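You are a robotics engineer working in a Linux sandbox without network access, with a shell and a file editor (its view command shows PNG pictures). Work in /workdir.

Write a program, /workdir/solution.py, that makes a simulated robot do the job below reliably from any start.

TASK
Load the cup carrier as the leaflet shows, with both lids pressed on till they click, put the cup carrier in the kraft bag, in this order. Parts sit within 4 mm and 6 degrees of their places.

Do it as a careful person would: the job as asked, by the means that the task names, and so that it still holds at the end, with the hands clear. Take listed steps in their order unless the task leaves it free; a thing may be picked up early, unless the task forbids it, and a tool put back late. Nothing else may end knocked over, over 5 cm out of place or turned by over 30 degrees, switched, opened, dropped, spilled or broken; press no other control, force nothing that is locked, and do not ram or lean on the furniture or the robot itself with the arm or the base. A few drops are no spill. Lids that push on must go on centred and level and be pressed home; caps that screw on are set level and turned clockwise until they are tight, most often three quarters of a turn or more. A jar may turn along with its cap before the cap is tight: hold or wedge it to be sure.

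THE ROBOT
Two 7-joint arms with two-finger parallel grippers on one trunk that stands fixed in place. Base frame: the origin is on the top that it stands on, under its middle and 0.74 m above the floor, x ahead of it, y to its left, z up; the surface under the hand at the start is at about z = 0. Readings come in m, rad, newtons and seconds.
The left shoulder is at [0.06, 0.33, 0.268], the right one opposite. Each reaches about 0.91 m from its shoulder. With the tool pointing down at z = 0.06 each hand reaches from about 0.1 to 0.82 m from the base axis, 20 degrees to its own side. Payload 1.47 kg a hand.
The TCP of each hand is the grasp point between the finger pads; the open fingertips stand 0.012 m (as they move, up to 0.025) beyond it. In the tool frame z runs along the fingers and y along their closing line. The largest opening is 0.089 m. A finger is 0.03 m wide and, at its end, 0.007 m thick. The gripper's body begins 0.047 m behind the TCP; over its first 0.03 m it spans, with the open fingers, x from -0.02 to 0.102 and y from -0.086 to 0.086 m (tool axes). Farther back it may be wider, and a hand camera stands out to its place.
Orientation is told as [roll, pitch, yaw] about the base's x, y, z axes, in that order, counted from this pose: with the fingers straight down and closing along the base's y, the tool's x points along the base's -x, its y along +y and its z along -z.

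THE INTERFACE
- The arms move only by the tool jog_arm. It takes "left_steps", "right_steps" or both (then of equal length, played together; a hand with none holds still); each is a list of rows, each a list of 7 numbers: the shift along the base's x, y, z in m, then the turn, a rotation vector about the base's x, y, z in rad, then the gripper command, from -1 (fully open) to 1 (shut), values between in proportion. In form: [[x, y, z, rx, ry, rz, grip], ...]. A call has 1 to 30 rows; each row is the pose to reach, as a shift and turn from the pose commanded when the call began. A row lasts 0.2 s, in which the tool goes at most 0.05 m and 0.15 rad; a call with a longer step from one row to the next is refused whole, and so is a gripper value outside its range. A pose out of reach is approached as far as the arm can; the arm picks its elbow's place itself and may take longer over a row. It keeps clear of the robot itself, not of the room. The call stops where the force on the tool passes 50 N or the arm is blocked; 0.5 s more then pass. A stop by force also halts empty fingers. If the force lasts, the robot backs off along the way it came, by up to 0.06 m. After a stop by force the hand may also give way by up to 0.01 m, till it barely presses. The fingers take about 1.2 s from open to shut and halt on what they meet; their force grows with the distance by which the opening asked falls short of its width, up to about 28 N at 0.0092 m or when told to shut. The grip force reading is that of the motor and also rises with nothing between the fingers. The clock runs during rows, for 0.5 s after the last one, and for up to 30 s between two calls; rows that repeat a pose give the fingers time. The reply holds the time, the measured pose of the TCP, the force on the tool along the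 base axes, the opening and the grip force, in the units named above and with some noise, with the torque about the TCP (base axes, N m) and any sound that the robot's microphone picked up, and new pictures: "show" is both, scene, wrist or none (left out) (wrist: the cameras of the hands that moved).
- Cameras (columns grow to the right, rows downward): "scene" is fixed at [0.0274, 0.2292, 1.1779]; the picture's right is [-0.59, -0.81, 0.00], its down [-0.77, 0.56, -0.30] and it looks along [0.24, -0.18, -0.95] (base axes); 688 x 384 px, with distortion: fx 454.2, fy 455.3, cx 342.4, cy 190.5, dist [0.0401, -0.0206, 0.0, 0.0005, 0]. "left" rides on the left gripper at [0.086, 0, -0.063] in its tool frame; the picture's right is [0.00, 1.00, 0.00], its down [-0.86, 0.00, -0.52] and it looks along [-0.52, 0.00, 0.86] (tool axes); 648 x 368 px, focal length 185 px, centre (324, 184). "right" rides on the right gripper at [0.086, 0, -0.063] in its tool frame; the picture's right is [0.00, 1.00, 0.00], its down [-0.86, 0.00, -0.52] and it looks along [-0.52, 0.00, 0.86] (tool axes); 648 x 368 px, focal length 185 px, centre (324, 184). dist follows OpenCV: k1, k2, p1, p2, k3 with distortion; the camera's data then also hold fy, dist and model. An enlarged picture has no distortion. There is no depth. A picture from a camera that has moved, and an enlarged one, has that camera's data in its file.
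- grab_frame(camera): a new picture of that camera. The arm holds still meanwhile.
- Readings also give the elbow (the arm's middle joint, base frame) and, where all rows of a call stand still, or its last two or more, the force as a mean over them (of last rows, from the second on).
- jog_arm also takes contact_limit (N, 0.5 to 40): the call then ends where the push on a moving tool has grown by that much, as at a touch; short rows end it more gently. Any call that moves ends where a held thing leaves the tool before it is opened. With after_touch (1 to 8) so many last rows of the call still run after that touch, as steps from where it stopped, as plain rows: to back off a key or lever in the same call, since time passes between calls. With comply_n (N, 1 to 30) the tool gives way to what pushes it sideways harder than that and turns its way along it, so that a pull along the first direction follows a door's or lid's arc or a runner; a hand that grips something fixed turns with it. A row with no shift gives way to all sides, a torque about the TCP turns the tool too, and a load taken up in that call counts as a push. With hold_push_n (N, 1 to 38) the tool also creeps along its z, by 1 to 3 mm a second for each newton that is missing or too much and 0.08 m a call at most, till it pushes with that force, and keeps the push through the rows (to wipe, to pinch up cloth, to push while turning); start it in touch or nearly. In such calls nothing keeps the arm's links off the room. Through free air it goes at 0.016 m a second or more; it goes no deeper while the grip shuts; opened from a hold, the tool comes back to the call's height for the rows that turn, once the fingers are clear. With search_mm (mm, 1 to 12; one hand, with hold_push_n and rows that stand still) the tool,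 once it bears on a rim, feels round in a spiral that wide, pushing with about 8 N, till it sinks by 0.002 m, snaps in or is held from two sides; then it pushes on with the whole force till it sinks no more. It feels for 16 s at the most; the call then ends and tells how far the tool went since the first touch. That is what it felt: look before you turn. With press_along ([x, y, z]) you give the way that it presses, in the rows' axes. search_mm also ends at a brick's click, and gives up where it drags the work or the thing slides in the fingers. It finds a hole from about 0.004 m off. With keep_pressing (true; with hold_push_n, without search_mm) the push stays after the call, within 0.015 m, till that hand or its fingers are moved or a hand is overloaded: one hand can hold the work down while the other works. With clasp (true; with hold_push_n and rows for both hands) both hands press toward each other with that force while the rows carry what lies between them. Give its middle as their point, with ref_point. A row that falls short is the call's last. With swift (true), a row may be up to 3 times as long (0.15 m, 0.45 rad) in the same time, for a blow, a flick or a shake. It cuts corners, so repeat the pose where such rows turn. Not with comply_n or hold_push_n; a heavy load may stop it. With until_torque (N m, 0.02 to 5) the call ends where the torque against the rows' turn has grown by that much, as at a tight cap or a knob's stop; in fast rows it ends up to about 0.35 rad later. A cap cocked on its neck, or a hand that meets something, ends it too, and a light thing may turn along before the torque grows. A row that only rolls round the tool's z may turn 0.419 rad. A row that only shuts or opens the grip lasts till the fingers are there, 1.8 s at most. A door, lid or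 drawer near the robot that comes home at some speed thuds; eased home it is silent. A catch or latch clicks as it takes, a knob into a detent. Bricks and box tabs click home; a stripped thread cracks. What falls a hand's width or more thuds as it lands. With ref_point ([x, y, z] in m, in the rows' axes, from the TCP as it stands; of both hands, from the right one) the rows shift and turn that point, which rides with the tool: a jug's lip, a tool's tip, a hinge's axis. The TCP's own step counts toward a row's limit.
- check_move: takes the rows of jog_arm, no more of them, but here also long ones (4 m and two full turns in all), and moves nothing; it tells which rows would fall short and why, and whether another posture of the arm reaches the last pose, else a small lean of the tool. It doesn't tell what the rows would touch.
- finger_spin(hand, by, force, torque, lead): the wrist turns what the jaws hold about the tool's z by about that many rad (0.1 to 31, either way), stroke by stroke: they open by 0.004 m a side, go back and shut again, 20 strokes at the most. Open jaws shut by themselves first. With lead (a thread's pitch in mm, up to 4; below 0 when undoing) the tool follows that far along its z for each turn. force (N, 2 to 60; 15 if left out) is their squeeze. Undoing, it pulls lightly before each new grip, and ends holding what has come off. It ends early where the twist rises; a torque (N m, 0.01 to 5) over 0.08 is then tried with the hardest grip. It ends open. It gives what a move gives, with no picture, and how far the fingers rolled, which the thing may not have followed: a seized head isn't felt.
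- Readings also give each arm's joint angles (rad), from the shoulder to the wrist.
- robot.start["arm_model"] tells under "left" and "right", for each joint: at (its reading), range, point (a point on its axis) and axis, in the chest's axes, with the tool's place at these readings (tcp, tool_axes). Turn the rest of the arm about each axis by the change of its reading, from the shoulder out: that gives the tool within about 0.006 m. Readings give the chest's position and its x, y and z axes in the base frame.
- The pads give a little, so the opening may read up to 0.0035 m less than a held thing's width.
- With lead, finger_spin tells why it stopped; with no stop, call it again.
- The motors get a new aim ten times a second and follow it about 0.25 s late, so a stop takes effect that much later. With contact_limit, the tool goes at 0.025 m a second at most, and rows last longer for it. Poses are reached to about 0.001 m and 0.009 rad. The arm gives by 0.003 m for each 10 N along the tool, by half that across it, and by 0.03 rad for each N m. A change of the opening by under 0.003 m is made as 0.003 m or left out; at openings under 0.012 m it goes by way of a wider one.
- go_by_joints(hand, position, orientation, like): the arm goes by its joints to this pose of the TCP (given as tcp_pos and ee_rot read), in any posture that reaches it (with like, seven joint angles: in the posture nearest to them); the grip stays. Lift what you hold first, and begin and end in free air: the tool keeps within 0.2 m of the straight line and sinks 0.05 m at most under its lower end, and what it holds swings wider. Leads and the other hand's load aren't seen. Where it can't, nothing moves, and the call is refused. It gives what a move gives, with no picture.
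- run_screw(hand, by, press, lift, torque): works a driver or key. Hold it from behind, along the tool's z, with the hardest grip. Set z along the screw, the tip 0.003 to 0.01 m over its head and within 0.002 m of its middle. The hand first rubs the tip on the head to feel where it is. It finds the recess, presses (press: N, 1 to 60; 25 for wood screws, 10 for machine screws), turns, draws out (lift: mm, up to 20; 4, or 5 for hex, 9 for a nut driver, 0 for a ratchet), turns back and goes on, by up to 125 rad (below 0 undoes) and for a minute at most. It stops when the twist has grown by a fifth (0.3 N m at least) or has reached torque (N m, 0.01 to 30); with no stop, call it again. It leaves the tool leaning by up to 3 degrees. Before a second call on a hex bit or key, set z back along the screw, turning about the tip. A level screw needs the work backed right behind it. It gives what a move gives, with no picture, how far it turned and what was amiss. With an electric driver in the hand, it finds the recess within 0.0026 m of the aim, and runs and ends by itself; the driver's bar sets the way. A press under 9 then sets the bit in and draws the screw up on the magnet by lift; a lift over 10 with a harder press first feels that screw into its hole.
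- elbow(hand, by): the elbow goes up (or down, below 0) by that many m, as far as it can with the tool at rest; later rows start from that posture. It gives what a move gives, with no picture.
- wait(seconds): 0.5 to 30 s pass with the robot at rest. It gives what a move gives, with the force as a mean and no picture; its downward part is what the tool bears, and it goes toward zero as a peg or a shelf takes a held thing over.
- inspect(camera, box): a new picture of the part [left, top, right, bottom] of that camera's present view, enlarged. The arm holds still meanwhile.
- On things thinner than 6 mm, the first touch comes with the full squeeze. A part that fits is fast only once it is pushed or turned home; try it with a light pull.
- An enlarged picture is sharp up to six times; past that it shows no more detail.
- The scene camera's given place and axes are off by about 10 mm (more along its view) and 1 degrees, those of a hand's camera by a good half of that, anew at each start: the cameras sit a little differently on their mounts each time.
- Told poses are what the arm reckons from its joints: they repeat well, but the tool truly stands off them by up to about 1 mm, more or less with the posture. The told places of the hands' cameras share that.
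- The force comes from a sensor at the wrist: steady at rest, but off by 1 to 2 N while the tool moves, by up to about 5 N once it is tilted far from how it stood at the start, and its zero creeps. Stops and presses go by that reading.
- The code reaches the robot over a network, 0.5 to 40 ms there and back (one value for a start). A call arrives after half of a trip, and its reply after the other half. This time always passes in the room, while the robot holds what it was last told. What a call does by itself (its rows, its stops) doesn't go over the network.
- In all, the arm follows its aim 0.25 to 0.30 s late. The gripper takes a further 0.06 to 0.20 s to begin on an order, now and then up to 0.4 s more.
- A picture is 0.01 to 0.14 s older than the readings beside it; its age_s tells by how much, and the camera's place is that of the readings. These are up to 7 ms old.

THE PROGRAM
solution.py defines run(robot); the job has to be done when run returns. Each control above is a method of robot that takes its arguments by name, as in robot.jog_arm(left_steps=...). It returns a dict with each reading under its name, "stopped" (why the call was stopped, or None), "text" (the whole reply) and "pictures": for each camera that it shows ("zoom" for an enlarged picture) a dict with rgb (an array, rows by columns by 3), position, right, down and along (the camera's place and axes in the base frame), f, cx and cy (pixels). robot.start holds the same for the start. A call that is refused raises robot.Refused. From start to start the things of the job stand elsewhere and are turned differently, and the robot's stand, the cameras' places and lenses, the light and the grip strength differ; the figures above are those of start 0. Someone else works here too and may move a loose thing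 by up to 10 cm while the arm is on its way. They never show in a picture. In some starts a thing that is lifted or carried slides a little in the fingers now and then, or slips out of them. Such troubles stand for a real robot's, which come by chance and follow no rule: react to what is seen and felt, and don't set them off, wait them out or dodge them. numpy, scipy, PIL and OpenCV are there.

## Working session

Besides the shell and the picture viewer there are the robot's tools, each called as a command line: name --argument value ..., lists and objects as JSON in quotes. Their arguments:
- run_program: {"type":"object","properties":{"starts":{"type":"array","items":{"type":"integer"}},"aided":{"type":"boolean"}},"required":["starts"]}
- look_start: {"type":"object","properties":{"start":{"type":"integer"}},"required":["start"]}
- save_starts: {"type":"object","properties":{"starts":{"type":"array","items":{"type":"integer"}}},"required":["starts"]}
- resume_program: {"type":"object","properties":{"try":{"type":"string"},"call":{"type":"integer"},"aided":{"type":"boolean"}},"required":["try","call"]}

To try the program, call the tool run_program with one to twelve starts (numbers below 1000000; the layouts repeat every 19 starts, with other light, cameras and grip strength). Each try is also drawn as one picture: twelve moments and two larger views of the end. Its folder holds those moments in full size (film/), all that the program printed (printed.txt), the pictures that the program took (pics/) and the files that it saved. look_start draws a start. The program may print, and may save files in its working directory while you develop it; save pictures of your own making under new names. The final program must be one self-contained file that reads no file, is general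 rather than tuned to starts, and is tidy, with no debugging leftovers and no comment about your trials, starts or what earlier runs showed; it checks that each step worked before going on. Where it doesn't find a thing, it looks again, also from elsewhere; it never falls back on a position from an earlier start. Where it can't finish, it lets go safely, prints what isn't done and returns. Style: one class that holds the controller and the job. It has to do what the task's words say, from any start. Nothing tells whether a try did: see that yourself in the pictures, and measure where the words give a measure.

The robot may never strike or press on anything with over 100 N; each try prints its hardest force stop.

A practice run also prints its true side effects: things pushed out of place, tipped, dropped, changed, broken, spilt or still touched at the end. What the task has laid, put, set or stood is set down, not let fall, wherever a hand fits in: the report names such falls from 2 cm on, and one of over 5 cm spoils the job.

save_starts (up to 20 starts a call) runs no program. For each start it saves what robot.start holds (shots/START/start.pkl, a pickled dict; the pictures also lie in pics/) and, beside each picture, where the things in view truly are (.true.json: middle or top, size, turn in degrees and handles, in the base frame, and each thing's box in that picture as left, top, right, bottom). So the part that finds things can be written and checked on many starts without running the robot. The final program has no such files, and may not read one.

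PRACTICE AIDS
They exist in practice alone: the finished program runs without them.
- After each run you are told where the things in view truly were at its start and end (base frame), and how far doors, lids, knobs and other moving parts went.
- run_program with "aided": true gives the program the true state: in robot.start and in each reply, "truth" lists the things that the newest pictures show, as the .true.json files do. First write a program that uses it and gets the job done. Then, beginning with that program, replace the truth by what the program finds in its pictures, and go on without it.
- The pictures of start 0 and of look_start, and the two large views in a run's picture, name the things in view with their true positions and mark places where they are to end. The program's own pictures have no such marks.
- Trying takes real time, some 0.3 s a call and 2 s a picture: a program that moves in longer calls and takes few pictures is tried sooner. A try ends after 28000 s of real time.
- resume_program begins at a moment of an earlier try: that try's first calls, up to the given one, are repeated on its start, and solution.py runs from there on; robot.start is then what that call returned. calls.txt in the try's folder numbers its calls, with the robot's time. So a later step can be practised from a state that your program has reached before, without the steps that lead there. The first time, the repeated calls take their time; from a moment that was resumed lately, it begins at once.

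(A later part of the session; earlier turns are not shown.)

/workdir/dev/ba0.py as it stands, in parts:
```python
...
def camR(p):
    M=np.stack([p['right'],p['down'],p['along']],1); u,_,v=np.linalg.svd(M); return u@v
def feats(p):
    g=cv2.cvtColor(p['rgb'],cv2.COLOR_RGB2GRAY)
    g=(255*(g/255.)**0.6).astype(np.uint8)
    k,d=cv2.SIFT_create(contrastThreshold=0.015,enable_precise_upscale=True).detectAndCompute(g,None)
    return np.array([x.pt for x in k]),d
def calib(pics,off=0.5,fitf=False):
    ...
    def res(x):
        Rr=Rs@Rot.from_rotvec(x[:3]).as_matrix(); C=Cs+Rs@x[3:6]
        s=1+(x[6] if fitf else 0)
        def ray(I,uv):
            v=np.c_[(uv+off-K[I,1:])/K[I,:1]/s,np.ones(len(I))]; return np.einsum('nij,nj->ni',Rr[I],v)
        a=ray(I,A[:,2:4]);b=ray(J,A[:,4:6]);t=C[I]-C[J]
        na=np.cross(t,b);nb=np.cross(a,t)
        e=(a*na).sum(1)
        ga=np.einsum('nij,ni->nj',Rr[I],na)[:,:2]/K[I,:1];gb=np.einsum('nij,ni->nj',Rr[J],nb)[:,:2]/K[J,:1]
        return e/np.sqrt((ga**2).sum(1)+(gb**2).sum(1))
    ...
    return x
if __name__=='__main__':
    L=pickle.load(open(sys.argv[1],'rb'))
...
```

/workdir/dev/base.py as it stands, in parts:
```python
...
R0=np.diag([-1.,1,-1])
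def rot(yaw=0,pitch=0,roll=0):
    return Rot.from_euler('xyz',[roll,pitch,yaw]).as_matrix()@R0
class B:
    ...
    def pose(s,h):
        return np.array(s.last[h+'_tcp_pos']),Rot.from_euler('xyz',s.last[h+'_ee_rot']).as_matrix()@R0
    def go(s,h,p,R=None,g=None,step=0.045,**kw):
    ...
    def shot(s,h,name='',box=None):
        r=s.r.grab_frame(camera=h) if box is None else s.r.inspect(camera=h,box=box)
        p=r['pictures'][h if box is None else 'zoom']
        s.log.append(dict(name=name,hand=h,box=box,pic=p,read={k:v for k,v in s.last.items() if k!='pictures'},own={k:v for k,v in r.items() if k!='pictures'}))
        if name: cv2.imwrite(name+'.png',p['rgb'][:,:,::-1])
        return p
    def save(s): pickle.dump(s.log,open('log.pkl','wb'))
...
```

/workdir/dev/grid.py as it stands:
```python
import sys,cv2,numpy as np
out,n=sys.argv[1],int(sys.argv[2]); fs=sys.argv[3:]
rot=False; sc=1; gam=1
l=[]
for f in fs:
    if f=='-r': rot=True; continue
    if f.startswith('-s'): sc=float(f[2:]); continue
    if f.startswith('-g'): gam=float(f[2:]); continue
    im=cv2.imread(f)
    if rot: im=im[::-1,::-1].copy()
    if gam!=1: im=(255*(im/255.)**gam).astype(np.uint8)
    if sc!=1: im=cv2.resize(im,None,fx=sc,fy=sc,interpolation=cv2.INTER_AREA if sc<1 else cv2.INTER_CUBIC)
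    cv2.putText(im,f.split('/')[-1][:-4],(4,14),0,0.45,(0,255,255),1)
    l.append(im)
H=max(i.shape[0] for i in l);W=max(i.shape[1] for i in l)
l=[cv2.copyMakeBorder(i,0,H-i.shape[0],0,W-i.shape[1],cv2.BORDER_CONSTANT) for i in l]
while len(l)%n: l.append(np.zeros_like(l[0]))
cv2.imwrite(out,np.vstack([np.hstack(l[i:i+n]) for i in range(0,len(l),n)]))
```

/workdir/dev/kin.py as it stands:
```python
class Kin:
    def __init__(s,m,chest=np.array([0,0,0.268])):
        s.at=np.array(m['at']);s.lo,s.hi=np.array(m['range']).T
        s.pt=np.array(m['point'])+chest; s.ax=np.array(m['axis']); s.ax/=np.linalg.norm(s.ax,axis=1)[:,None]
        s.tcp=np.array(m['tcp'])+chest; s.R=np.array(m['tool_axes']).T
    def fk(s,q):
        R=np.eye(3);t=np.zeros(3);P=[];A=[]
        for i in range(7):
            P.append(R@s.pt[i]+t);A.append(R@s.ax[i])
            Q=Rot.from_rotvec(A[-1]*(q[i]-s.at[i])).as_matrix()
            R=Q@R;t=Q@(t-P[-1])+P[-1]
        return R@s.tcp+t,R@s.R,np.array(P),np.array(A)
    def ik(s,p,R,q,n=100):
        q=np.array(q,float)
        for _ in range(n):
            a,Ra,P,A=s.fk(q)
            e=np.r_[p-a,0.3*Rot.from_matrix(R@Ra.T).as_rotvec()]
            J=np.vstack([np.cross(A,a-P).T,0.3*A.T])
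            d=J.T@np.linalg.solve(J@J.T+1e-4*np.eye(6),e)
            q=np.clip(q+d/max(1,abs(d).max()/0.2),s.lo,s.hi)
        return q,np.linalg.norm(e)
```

```bash
cd /workdir; cat > dev/b2.py <<'E'
class B2(B):
    def __init__(s,robot):
        super().__init__(robot); s.K={h:Kin(robot.start['arm_model'][h]) for h in('left','right')}
    def goj(s,h,p,R,q7=None,wait=True):
        p=np.array(p,float); sg=-1 if h=='left' else 1; K=s.K[h]
        az=np.arctan2(p[1]-K.pt[0][1],p[0]-0.06); best=None
        for q7s in ([-2,0,2] if q7 is None else [q7]):
            q,e=K.ik(p,R,[sg*az,0,0,1.6,0,1.6,q7s])
            c=e*1e3+abs(q[2])+abs(q[4])*0.5
            if best is None or c<best[0]-1e-2: best=(c,q,e)
        try:
            s.last=s.r.go_by_joints(hand=h,position=p.tolist(),orientation=Rot.from_matrix(R@R0).as_euler('xyz').tolist(),like=best[1].tolist())
        except s.r.Refused as x:
            print('refused',p,x); return False
        if wait: s.last=s.r.wait(seconds=0.5)
        s.cmd[h]=(p,R)
        print(h,p,'q',s.last[h+'_joint angles'],'dq',np.abs(best[1]-s.last[h+'_joint angles']).max().round(2),s.last['stopped'])
        return True
    def view(s,h,target,dist,yaw,elev):
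        R=rot(yaw,pitch=elev-np.arctan2(0.8556,0.5177))
        along=R@np.array([-0.5177,0,0.8556])
        c=np.array(target)-dist*along
        return s.goj(h,c-R@np.array([0.0862,0,-0.063]),R)
    def zoom(s,h,name,target,k):
        p,R=s.pose(h); Rc=R@np.array([[0,-0.8556,-0.5177],[1,0,0],[0,-0.5177,0.8556]])
        v=Rc.T@(np.array(target)-p-R@np.array([0.0862,0,-0.063]))
        u=np.array([324,184])+184.9*v[:2]/v[2]; w=np.array([324,184])/k
        u=np.clip(u,w,np.array([648,368])-w)
        return s.shot(h,name,[int(x) for x in np.r_[u-w,u+w]])
E
cat > dev/e4.py <<'E'
def run(robot):
    b=B2(robot)
    b.goj('left',[0.06,0.63,0.5],rot(0))
    T={}
    for t in robot.start['truth']: T.setdefault(t['name'],[]).append(np.array(t['centre']))
    car=T['cup carrier'][0]*[1,1,0]+[0,0,0.05]
    k=0
    for P,yaws in (([0.32,0.02,0.33],[0,1.0,2.0,3.0,4.0,5.0]),([0.3,0.12,0.3],[4.5,3,1.5])):
        for y in yaws:
            b.goj('right',P,rot(y)); b.shot('right','c%d'%k)
            for j,box in enumerate([[108,0,324,122],[324,0,540,122],[108,110,324,232],[324,110,540,232]]): b.shot('right','c%d_%d'%(k,j),box)
            k+=1
    for i,(yaw,el,d) in enumerate([(1.5,0.6,0.45),(0.0,0.8,0.42),(-1.5,0.6,0.45),(3.0,1.3,0.4),(0,1.57,0.36)]):
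        if b.view('right',car,d,yaw,el): b.zoom('right','car%d'%i,car+[0,0,0.03],3)
    for n,tg,yaw in [('lid',[0.335,0.081,0.01],1.0),('cup',[0.41,0.303,0.058],1.2),('stand',[0.24,0.198,0.07],1.5),('vial',[0.111,0.11,0.035],2.0)]:
        for i,(el,d) in enumerate([(0.7,0.42),(1.2,0.33)]):
            if b.view('right',tg,d,yaw,el): b.zoom('right',n+str(i),tg,6 if n!='stand' else 3)
    for i,(P,y,el) in enumerate([([0.35,-0.1,0.4],3.14,0.6),([0.35,0.1,0.4],3.5,0.6),([0.25,-0.15,0.5],2.5,0.4)]):
        if b.goj('right',P,rot(y,el-1.027)): b.shot('right','pole%d'%i); b.zoom('right','polez%d'%i,[0,0,0.1],3)
    for i,(P,y) in enumerate([([0.35,-0.38,0.42],0.3),([0.35,-0.38,0.42],1.57),([0.35,-0.38,0.42],3.14),([0.35,-0.38,0.42],4.7),([0.45,-0.3,0.42],3.6)]):
        if b.goj('right',P,rot(y)): b.zoom('right','bag%d'%i,[0.255,-0.41,0.12],1.5)
    b.goj('right',[0.42,-0.18,0.4],rot(1.57,-0.9))
    for i,(y,g) in enumerate([(0,-1),(1.57,-1),(1.57,1),(0,1),(3.14,0.5)]):
        b.goj('left',[0.42,0.17,0.36],rot(y)); b.go('left',[0.42,0.17,0.36],g=g); b.last=robot.wait(seconds=1.5)
        b.zoom('right','hand%d'%i,[0.42,0.17,0.46],1.7); b.shot('scene','sc%d'%i)
    b.save()
E
cat dev/base.py dev/kin.py dev/b2.py dev/e4.py > solution.py
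```

```text
(no output)
```

run_program --starts '[5]' --aided true

```text
start 5: the program ran to its end; ended at 151 s after 158 calls; force stops 0; side effects: none; picture: runs/006_start5/film.png
truly, at the start (base frame, m): cup carrier middle [0.347, -0.093, 0.089], turned -12.0 degrees; black tea cup middle [0.41, 0.303, 0.058], turned -78.0 degrees; syrup vial middle [0.353, 0.426, 0.035], turned 5.0 degrees; green tea cup middle [0.205, 0.323, 0.058], turned -161.0 degrees; syrup vial middle [0.111, 0.11, 0.035], turned -77.0 degrees; paper-wrapped straw middle [0.315, 0.193, 0.08], turned -94.0 degrees; paper-wrapped straw middle [0.265, 0.196, 0.08], turned -94.0 degrees; napkin bundle middle [0.19, 0.202, 0.05], turned 176.0 degrees; sip lid middle [0.2, 0.069, 0.01], turned 85.0 degrees; sip lid middle [0.335, 0.081, 0.01], turned -120.0 degrees; kraft bag middle [0.259, -0.41, 0.075]
truly, at the end (base frame, m): cup carrier middle [0.347, -0.093, 0.089], turned -12.0 degrees; black tea cup middle [0.41, 0.303, 0.058], turned -78.0 degrees; syrup vial middle [0.353, 0.426, 0.035], turned 5.0 degrees; green tea cup middle [0.205, 0.323, 0.058], turned -161.0 degrees; syrup vial middle [0.111, 0.11, 0.035], turned -77.0 degrees; paper-wrapped straw middle [0.315, 0.193, 0.08], turned -94.0 degrees; paper-wrapped straw middle [0.265, 0.196, 0.08], turned -94.0 degrees; napkin bundle middle [0.19, 0.202, 0.05], turned 176.0 degrees; sip lid middle [0.2, 0.069, 0.01], turned 85.0 degrees; sip lid middle [0.335, 0.081, 0.01], turned -120.0 degrees; kraft bag middle [0.259, -0.41, 0.075]; straw stand middle [0.24, 0.198, 0.02], turned 176.0 degrees; leaflet middle [0.603, -0.057, 0.133], turned -93.0 degrees
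 0.75 None
right [0.3305 0.0985 0.2966] q [0.939, -0.143, 0.042, 2.105, 0.099, 0.859, 2.871] dq 0.02 None
refused [0.3935 0.2606 0.2887] it found no way there; nothing moved
right [ 0.2245 -0.0208  0.3086] q [0.929, -0.684, 0.049, 2.494, 0.223, 1.058, 2.527] dq 0.05 None
right [0.2368 0.1526 0.3007] q [1.246, 0.276, -0.003, 1.459, -0.045, 1.578, 2.883] dq 0.02 None
right [ 0.2023 -0.0895  0.2736] q [0.909, -0.846, -0.084, 2.644, 0.251, 1.216, 1.918] dq 0.06 None
right [0.13   0.0686 0.2657] q [1.339, -0.12, 0.105, 2.044, -0.082, 1.367, 2.602] dq 0.07 None
right [ 0.35 -0.1   0.4 ] q [0.916, -0.035, -0.389, 1.571, 0.215, 1.967, 0.579] dq 0.32 None
refused [0.35 0.1  0.4 ] it found no way there; nothing moved
right [ 0.25 -0.15  0.5 ] q [0.525, -0.407, -0.199, 1.723, 0.517, 2.117, 1.204] dq 0.02 None
right [ 0.35 -0.38  0.42] q [-0.232, -0.562, 0.04, 1.998, 0.019, 1.703, 2.644] dq 0.0 None
right [ 0.35 -0.38  0.42] q [-0.127, -0.559, -0.028, 1.997, -0.014, 1.705, 1.421] dq 0.01 None
right [ 0.35 -0.38  0.42] q [-0.147, -0.559, -0.014, 1.997, -0.009, 1.705, -0.155] dq 0.01 None
right [ 0.35 -0.38  0.42] q [-0.164, -0.56, -0.003, 1.997, -0.003, 1.705, -1.728] dq 0.03 None
right [ 0.45 -0.3   0.42] q [0.079, -0.246, -0.002, 1.745, 0.0, 1.646, -0.38] dq 0.01 None
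right [ 0.42 -0.18  0.4 ] q [0.115, -0.401, -0.18, 2.171, 0.836, 1.471, 1.388] dq 0.01 None
left [0.42 0.17 0.36] q [0.443, -0.279, -0.019, 1.951, -0.007, 1.471, -2.714] dq 0.01 None
left go [0.42 0.17 0.36] err [0.0001 0.     0.0001] [0.002 0.    0.002] q [0.443, -0.279, -0.019, 1.951, -0.007, 1.471, -2.714] t 122.0
left [0.42 0.17 0.36] q [0.374, -0.278, 0.035, 1.95, 0.01, 1.473, -1.168] dq 0.01 None
left go [0.42 0.17 0.36] err [ 0.0001  0.0004 -0.0005] [ 0.002  0.004 -0.003] q [0.374, -0.278, 0.035, 1.95, 0.01, 1.473, -1.168] t 128.4
left [0.42 0.17 0.36] q [0.374, -0.278, 0.035, 1.95, 0.01, 1.473, -1.168] dq 0.01 None
left go [0.42 0.17 0.36] err [ 0.0001  0.0004 -0.0006] [ 0.002  0.004 -0.003] q [0.374, -0.278, 0.035, 1.95, 0.01, 1.473, -1.168] t 134.3
left [0.42 0.17 0.36] q [0.494, -0.281, -0.061, 1.951, -0.019, 1.47, -2.707] dq 0.04 None
left go [0.42 0.17 0.36] err [-0.0001 -0.0001 -0.0001] [ 0.002 -0.001 -0.002] q [0.494, -0.281, -0.061, 1.951, -0.019, 1.47, -2.707] t 140.7
left [0.42 0.17 0.36] q [0.365, -0.279, 0.044, 1.95, 0.016, 1.471, 0.4] dq 0.04 None
left go [0.42 0.17 0.36] err [ 0.     -0.0001 -0.0002] [-0.004  0.002 -0.004] q [0.365, -0.279, 0.044, 1.951, 0.016, 1.471, 0.4] t 149.4
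```

```bash
cd /workdir/runs/006_start5; grep -n -i "refus" printed.txt; ls *.png | grep -v '^c[0-9]' | tr '\n' ' '; python3 ../../dev/grid.py ../../pics/a.png 3 -r -g0.7 -s0.9 car0.png car1.png car2.png lid0.png cup0.png stand0.png stand1.png vial0.png pole0.png polez0.png hand0.png hand1.png hand2.png hand3.png hand4.png
```

```text
19:refused [0.3935 0.2606 0.2887] it found no way there; nothing moved
25:refused [0.35 0.1  0.4 ] it found no way there; nothing moved
bag0.png bag1.png bag2.png bag3.png bag4.png car0.png car1.png car2.png car3.png car4.png cup0.png film.png hand0.png hand1.png hand2.png hand3.png hand4.png lid0.png lid1.png pole0.png pole2.png polez0.png polez2.png sc0.png sc1.png sc2.png sc3.png sc4.png stand0.png stand1.png vial0.png vial1.png 
```

View /workdir/pics/a.png

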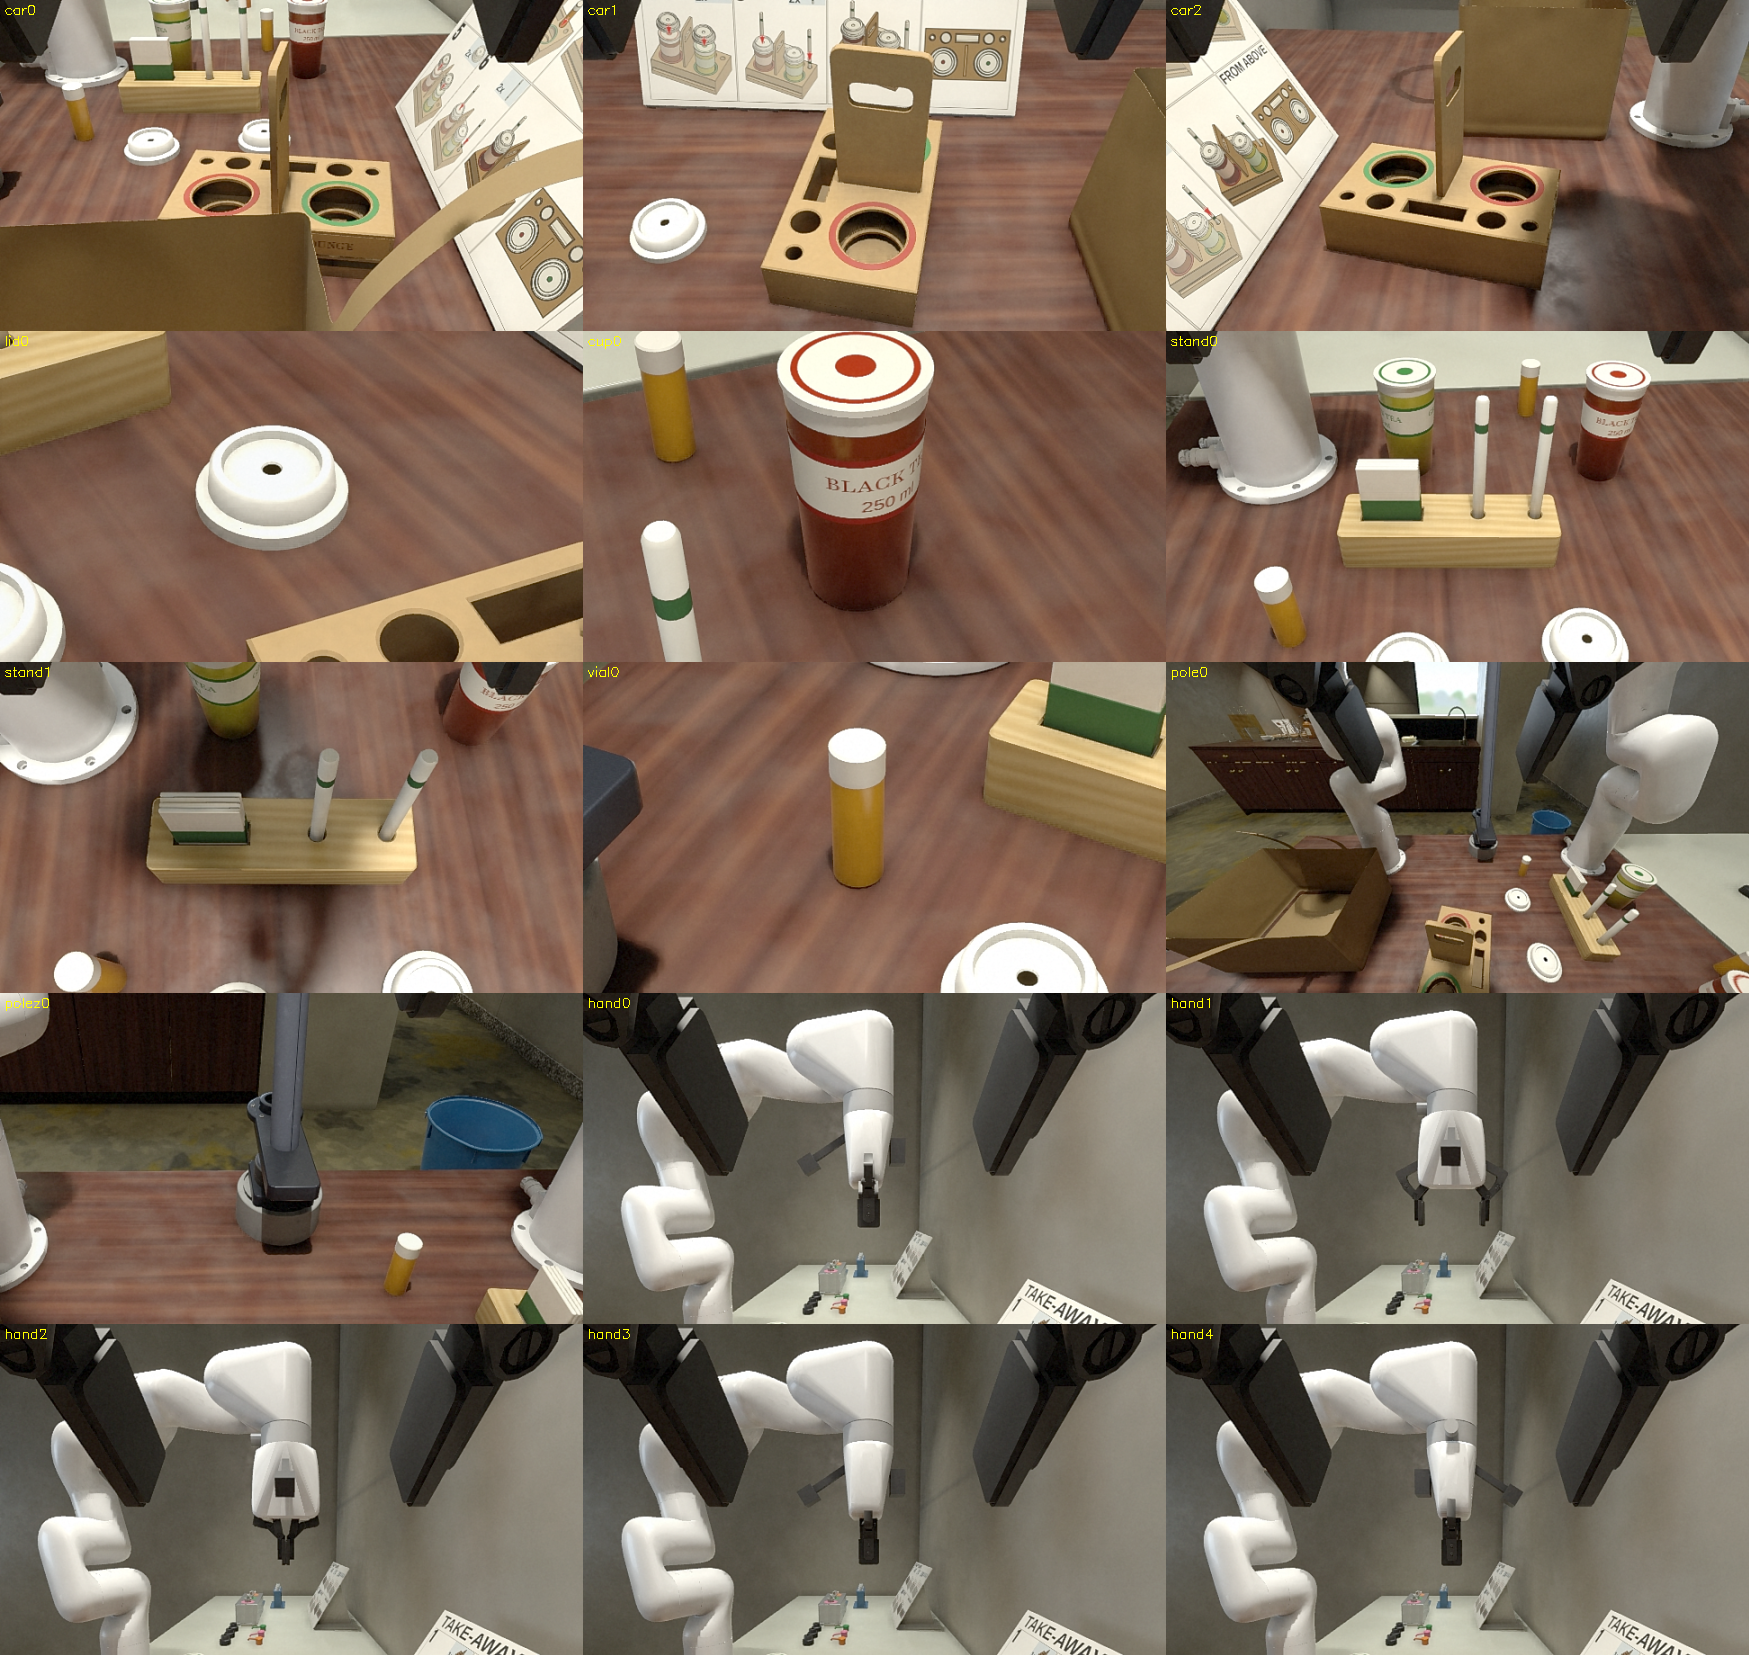

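```bash
cd /workdir; cat > dev/ba1.py <<'E'
import sys; sys.path.insert(0,'/workdir/dev')
from ba0 import *
def calib2(pics,fitf=False,x0=None):
    F=[feats(p) for p in pics]
    Rs=np.array([camR(p) for p in pics]);Cs=np.array([p['position'] for p in pics]);K=np.array([[p['f'],p['cx'],p['cy']] for p in pics])
    A=[]
    for i in range(len(pics)):
        for j in range(i):
            if np.linalg.norm(Cs[i]-Cs[j])<0.03 or F[i][1] is None or F[j][1] is None: continue
            m=cv2.BFMatcher().knnMatch(F[i][1],F[j][1],k=2)
            for a,b in m:
                if a.distance<0.7*b.distance and np.linalg.norm((F[i][0][a.queryIdx]-K[i,1:])/K[i,0]-(F[j][0][a.trainIdx]-K[j,1:])/K[j,0])>0.02: A.append((i,j,*F[i][0][a.queryIdx],*F[j][0][a.trainIdx]))
    A=np.array(A)
    def res(x,A,full=False):
        I=A[:,0].astype(int);J=A[:,1].astype(int)
        Rr=Rs@Rot.from_rotvec(x[:3]).as_matrix(); C=Cs+Rs@x[3:6]
        s=1+(x[6] if fitf else 0)
        def ray(I,uv):
            v=np.c_[(uv+0.5-K[I,1:])/K[I,:1]/s,np.ones(len(I))]; return np.einsum('nij,nj->ni',Rr[I],v)
        a=ray(I,A[:,2:4]);b=ray(J,A[:,4:6]);t=C[I]-C[J]
        na=np.cross(t,b);nb=np.cross(a,t)
        e=(a*na).sum(1)
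        ga=np.einsum('nij,ni->nj',Rr[I],na)[:,:2]/K[I,:1]/s;gb=np.einsum('nij,ni->nj',Rr[J],nb)[:,:2]/K[J,:1]/s
        e=e/np.sqrt((ga**2).sum(1)+(gb**2).sum(1))
        if full:
            n=np.cross(a,b); la=(np.cross(-t,b)*n).sum(1)/(n*n).sum(1); return e,C[I]+a*la[:,None]
        return e
    x=np.zeros(7)
    e,X=res(x,A,True); A=A[(abs(e)<25)&(X[:,2]>-0.05)&(X[:,2]<0.28)]
    for sc in(5,2,1):
        r=least_squares(lambda x:np.r_[res(x,A),x*30],x,loss='cauchy',f_scale=sc,x_scale=0.01,bounds=(-0.04,0.04)); x=r.x
    e,X=res(x,A,True); ok=abs(e)<2
    z=X[ok,2]; 
    print('n',len(e),ok.sum(),'med',np.median(abs(e[ok])),'x',x*1000,'table z',np.median(z[abs(z)<0.004])*1e3)
    return x
class Cam:
    def __init__(s,p,x):
        R=camR(p); s.R=R@Rot.from_rotvec(x[:3]).as_matrix(); s.C=p['position']+R@x[3:6]; s.f=p['f']*(1+x[6]); s.c=np.array([p['cx'],p['cy']])-0.5; s.im=p['rgb']
    def proj(s,X):
        v=(X-s.C)@s.R; return s.f*v[...,:2]/v[...,2:]+s.c
    def ray(s,u): return s.R@np.r_[(np.array(u)-s.c)/s.f,1]
def rect(cam,O,U,V,ur,vr,res=0.0003,step=0.01,gam=0.7):
    u=np.arange(ur[0],ur[1],res);v=np.arange(vr[1],vr[0],-res)
    X=np.array(O)+u[None,:,None]*np.array(U)+v[:,None,None]*np.array(V)
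    m=cam.proj(X).astype(np.float32)
    im=cv2.remap(cam.im[:,:,::-1],m[...,0],m[...,1],cv2.INTER_CUBIC); im=(255*(im/255.)**gam).astype(np.uint8); ov=im.copy()
    for a in np.arange(np.ceil(ur[0]/step),ur[1]/step)*step:
        k=int(round((a-ur[0])/res)); cv2.line(ov,(k,0),(k,len(v)),(255,255,0),1); 
        if round(a/step)%2==0: cv2.putText(im,'%d'%round(a*1e3),(k-8,10),0,0.35,(0,255,255),1)
    for a in np.arange(np.ceil(vr[0]/step),vr[1]/step)*step:
        k=int(round((vr[1]-a)/res)); cv2.line(ov,(0,k),(len(u),k),(255,255,0),1)
        if round(a/step)%2==0: cv2.putText(im,'%d'%round(a*1e3),(0,k+3),0,0.35,(0,255,255),1)
    return cv2.addWeighted(im,0.75,ov,0.25,0)
if __name__=='__main__':
    L=pickle.load(open(sys.argv[1],'rb'))
    P=[l['pic'] for l in L if l['hand']=='right' and l['name'][0]=='c' and l['name'][1].isdigit()]
    calib2(P);calib2(P,True);calib2(P[::5])
    P=[l['pic'] for l in L if l['hand']=='right' and not l['name'].startswith('hand')]
    calib2(P,True);x=calib2(P);np.save('dev/x5r.npy',x)
E
time python3 dev/ba1.py runs/006_start5/log.pkl
```

```text
n 6752 5594 med 0.26563573952779124 x [ 8.3643 -7.25    1.1968 -3.9013 -1.552   0.2892  0.    ] table z 0.5892287234355864
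n 6752 5594 med 0.2652738740228384 x [ 8.376  -7.2483  1.1974 -3.9026 -1.4156  0.0886 -0.0548] table z 0.7203539540925896
n 1498 1361 med 0.18253562124187708 x [ 8.6993 -7.6989  1.6929 -3.7896 -8.6681 12.1782  0.    ] table z 0.5453940372462385
n 11762 9307 med 0.2671512667958589 x [ 8.5175 -7.3746  1.6147 -3.9014 -2.4668  2.144  -0.492 ] table z -0.593112167013049
n 11762 9306 med 0.26471533582403306 x [ 8.4271 -7.3922  1.6201 -3.8949 -2.4503  1.8798  0.    ] table z -0.5400633167421676
real	0m24.470s
user	0m41.454s
sys	0m1.701s
```

```bash
cd /workdir; cat > dev/m1.py <<'E'
import sys; sys.path.insert(0,'/workdir/dev')
from ba1 import *
L={l['name']:l for l in pickle.load(open('runs/006_start5/log.pkl','rb'))}
x=np.array([8.4,-7.3,1.4,-3.9,-2.0,1.1,0])/1e3
C={k:Cam(v['pic'],x) for k,v in L.items() if v['hand']=='right'}
def ax(d): a=np.radians(d); return np.array([np.cos(a),np.sin(a),0]),np.array([-np.sin(a),np.cos(a),0])
Z=np.array([0,0,1.])
def cat(l,n):
    H=max(i.shape[0] for i in l);W=max(i.shape[1] for i in l)
    l=[cv2.copyMakeBorder(i,0,H-i.shape[0],0,W-i.shape[1],cv2.BORDER_CONSTANT) for i in l]
    while len(l)%n: l.append(np.zeros_like(l[0]))
    return np.vstack([np.hstack(l[i:i+n]) for i in range(0,len(l),n)])
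def side(cam,P,ur,vr,res=0.00025):
    d=np.array(P)-cam.C; d[2]=0; d/=np.linalg.norm(d); return rect(cam,P,np.cross(d,Z),Z,ur,vr,res)
if __name__=='__main__':
    U,V=ax(-12); O=np.array([0.347,-0.093,0])
    a=[rect(C['car4'],O+Z*0.040,U,V,(-0.11,0.11),(-0.07,0.07)),rect(C['car2'],O+Z*0.040,U,V,(-0.11,0.11),(-0.07,0.07)),
     rect(C['car1'],O-U*0.004,V,Z,(-0.11,0.11),(0.04,0.19)),rect(C['car2'],O+V*0.057,U,Z,(-0.11,0.11),(-0.01,0.14))]
    cv2.imwrite('pics/a.png',cat(a,2))
    a=[]
    for n,o,u in(('hand0',(0.42,0.17,0.36),(-1,0,0)),('hand1',(0.42,0.17,0.36),(1,0,0)),('hand2',(0.42,0.17,0.36),(1,0,0))):
        a.append(rect(C[n],o,u,Z,(-0.12,0.12),(-0.04,0.3),0.0004))
    cv2.imwrite('pics/b.png',cat(a,3))
E
python3 dev/m1.py
```

```text
(no output)
```

View /workdir/pics/a.png

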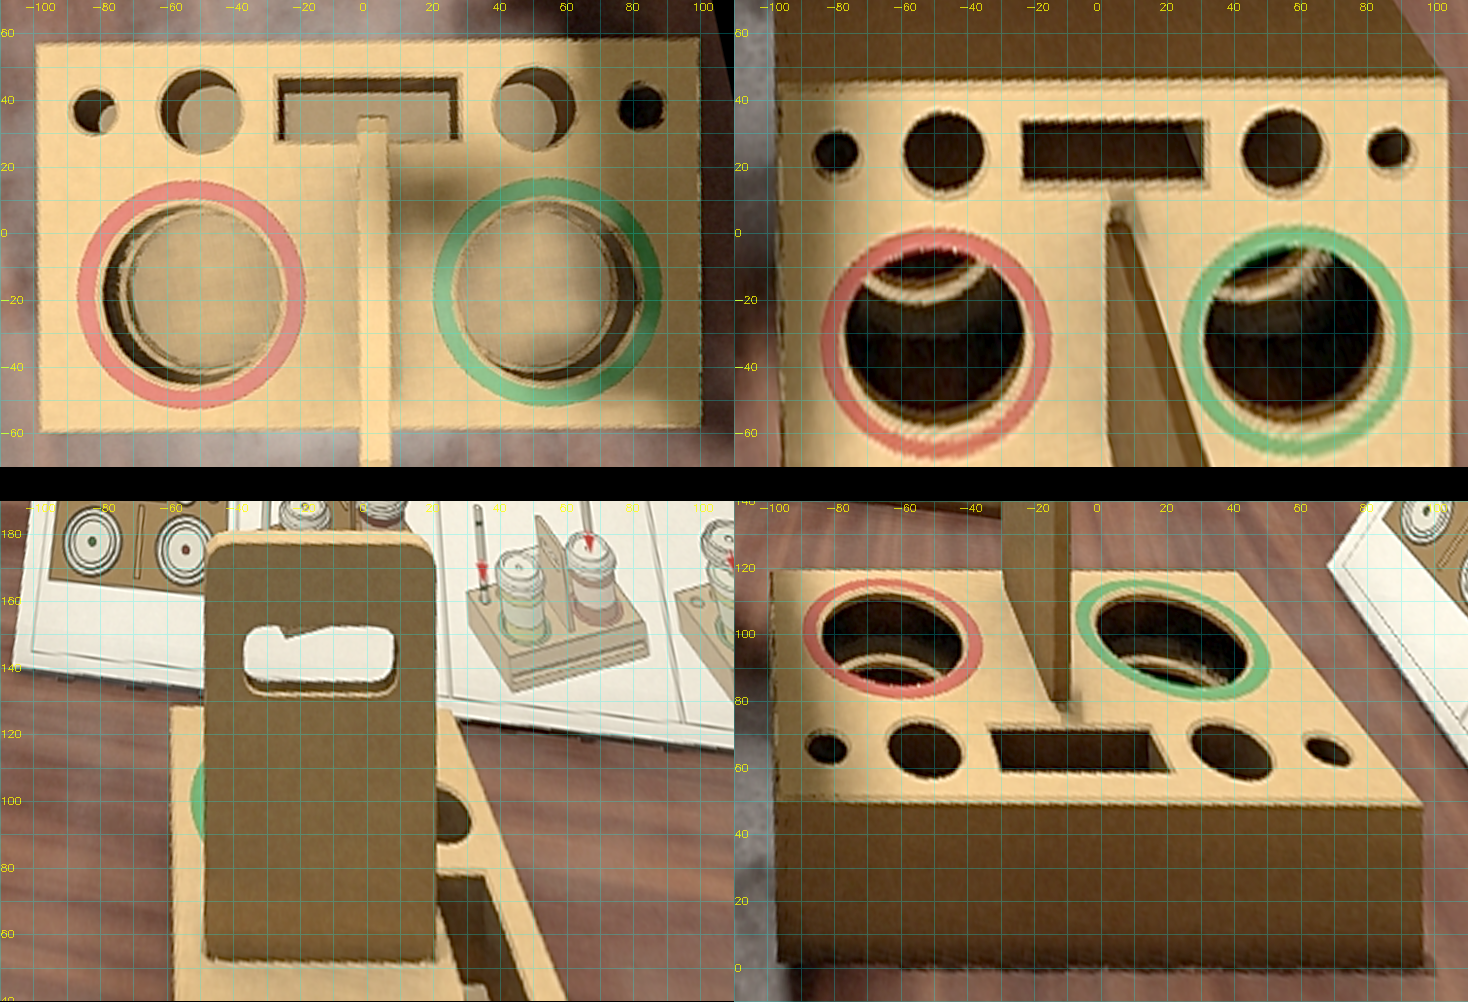

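View /workdir/pics/b.png

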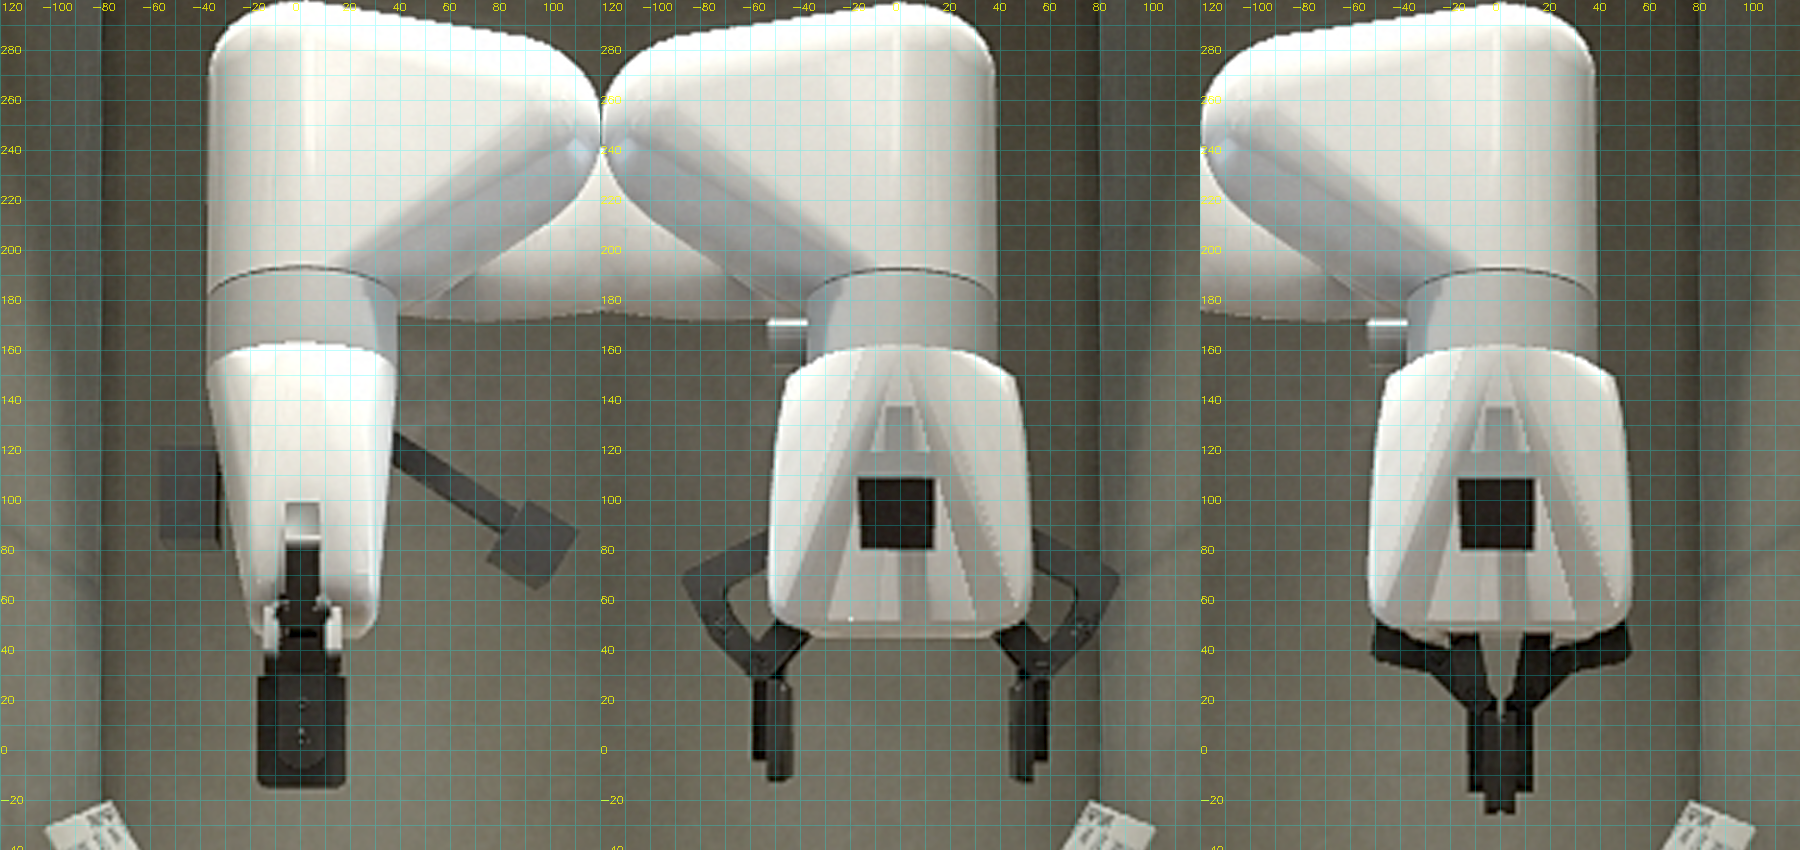

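```bash
cd /workdir; cat > dev/m2.py <<'E'
import sys; sys.path.insert(0,'/workdir/dev')
from m1 import *
U,V=ax(-12); O=np.array([0.347,-0.093,0])
U2,V2=ax(176); O2=np.array([0.24,0.198,0])
a=[rect(C['car4'],O+Z*0.050,U,V,(-0.11,0.11),(-0.07,0.07),0.00025),
 rect(C['stand0'],O2+V2*0.006,U2,Z,(-0.11,0.11),(0.03,0.17),0.00025),
 np.hstack([side(C['lid0'],[0.335,0.081,0],(-0.04,0.04),(-0.05,0.09)),side(C['cup0'],[0.41,0.303,0],(-0.04,0.04),(-0.01,0.13)),side(C['vial0'],[0.111,0.11,0],(-0.03,0.03),(-0.03,0.11))]),
 rect(C['stand1'],O2+Z*0.04,U2,V2,(-0.11,0.11),(-0.07,0.07),0.00025)]
cv2.imwrite('pics/a.png',cat(a,2))
X,Y=ax(0)
a=[rect(C['bag2'],Z*0.15,X,Y,(0.12,0.48),(-0.6,-0.24),0.0007,0.02),rect(C['bag1'],Z*0.15,X,Y,(0.12,0.48),(-0.6,-0.24),0.0007,0.02),rect(C['bag3'],Z*0.0,X,Y,(0.12,0.48),(-0.6,-0.24),0.0007,0.02),
rect(C['bag2'],X*0.165,Y,Z,(-0.6,-0.24),(-0.02,0.34),0.0007,0.02),rect(C['bag0'],X*0.345,Y,Z,(-0.6,-0.24),(-0.02,0.34),0.0007,0.02),rect(C['bag4'],X*0.165,Y,Z,(-0.6,-0.24),(-0.02,0.34),0.0007,0.02)]
cv2.imwrite('pics/b.png',cat(a,3))
E
python3 dev/m2.py
```

```text
(no output)
```

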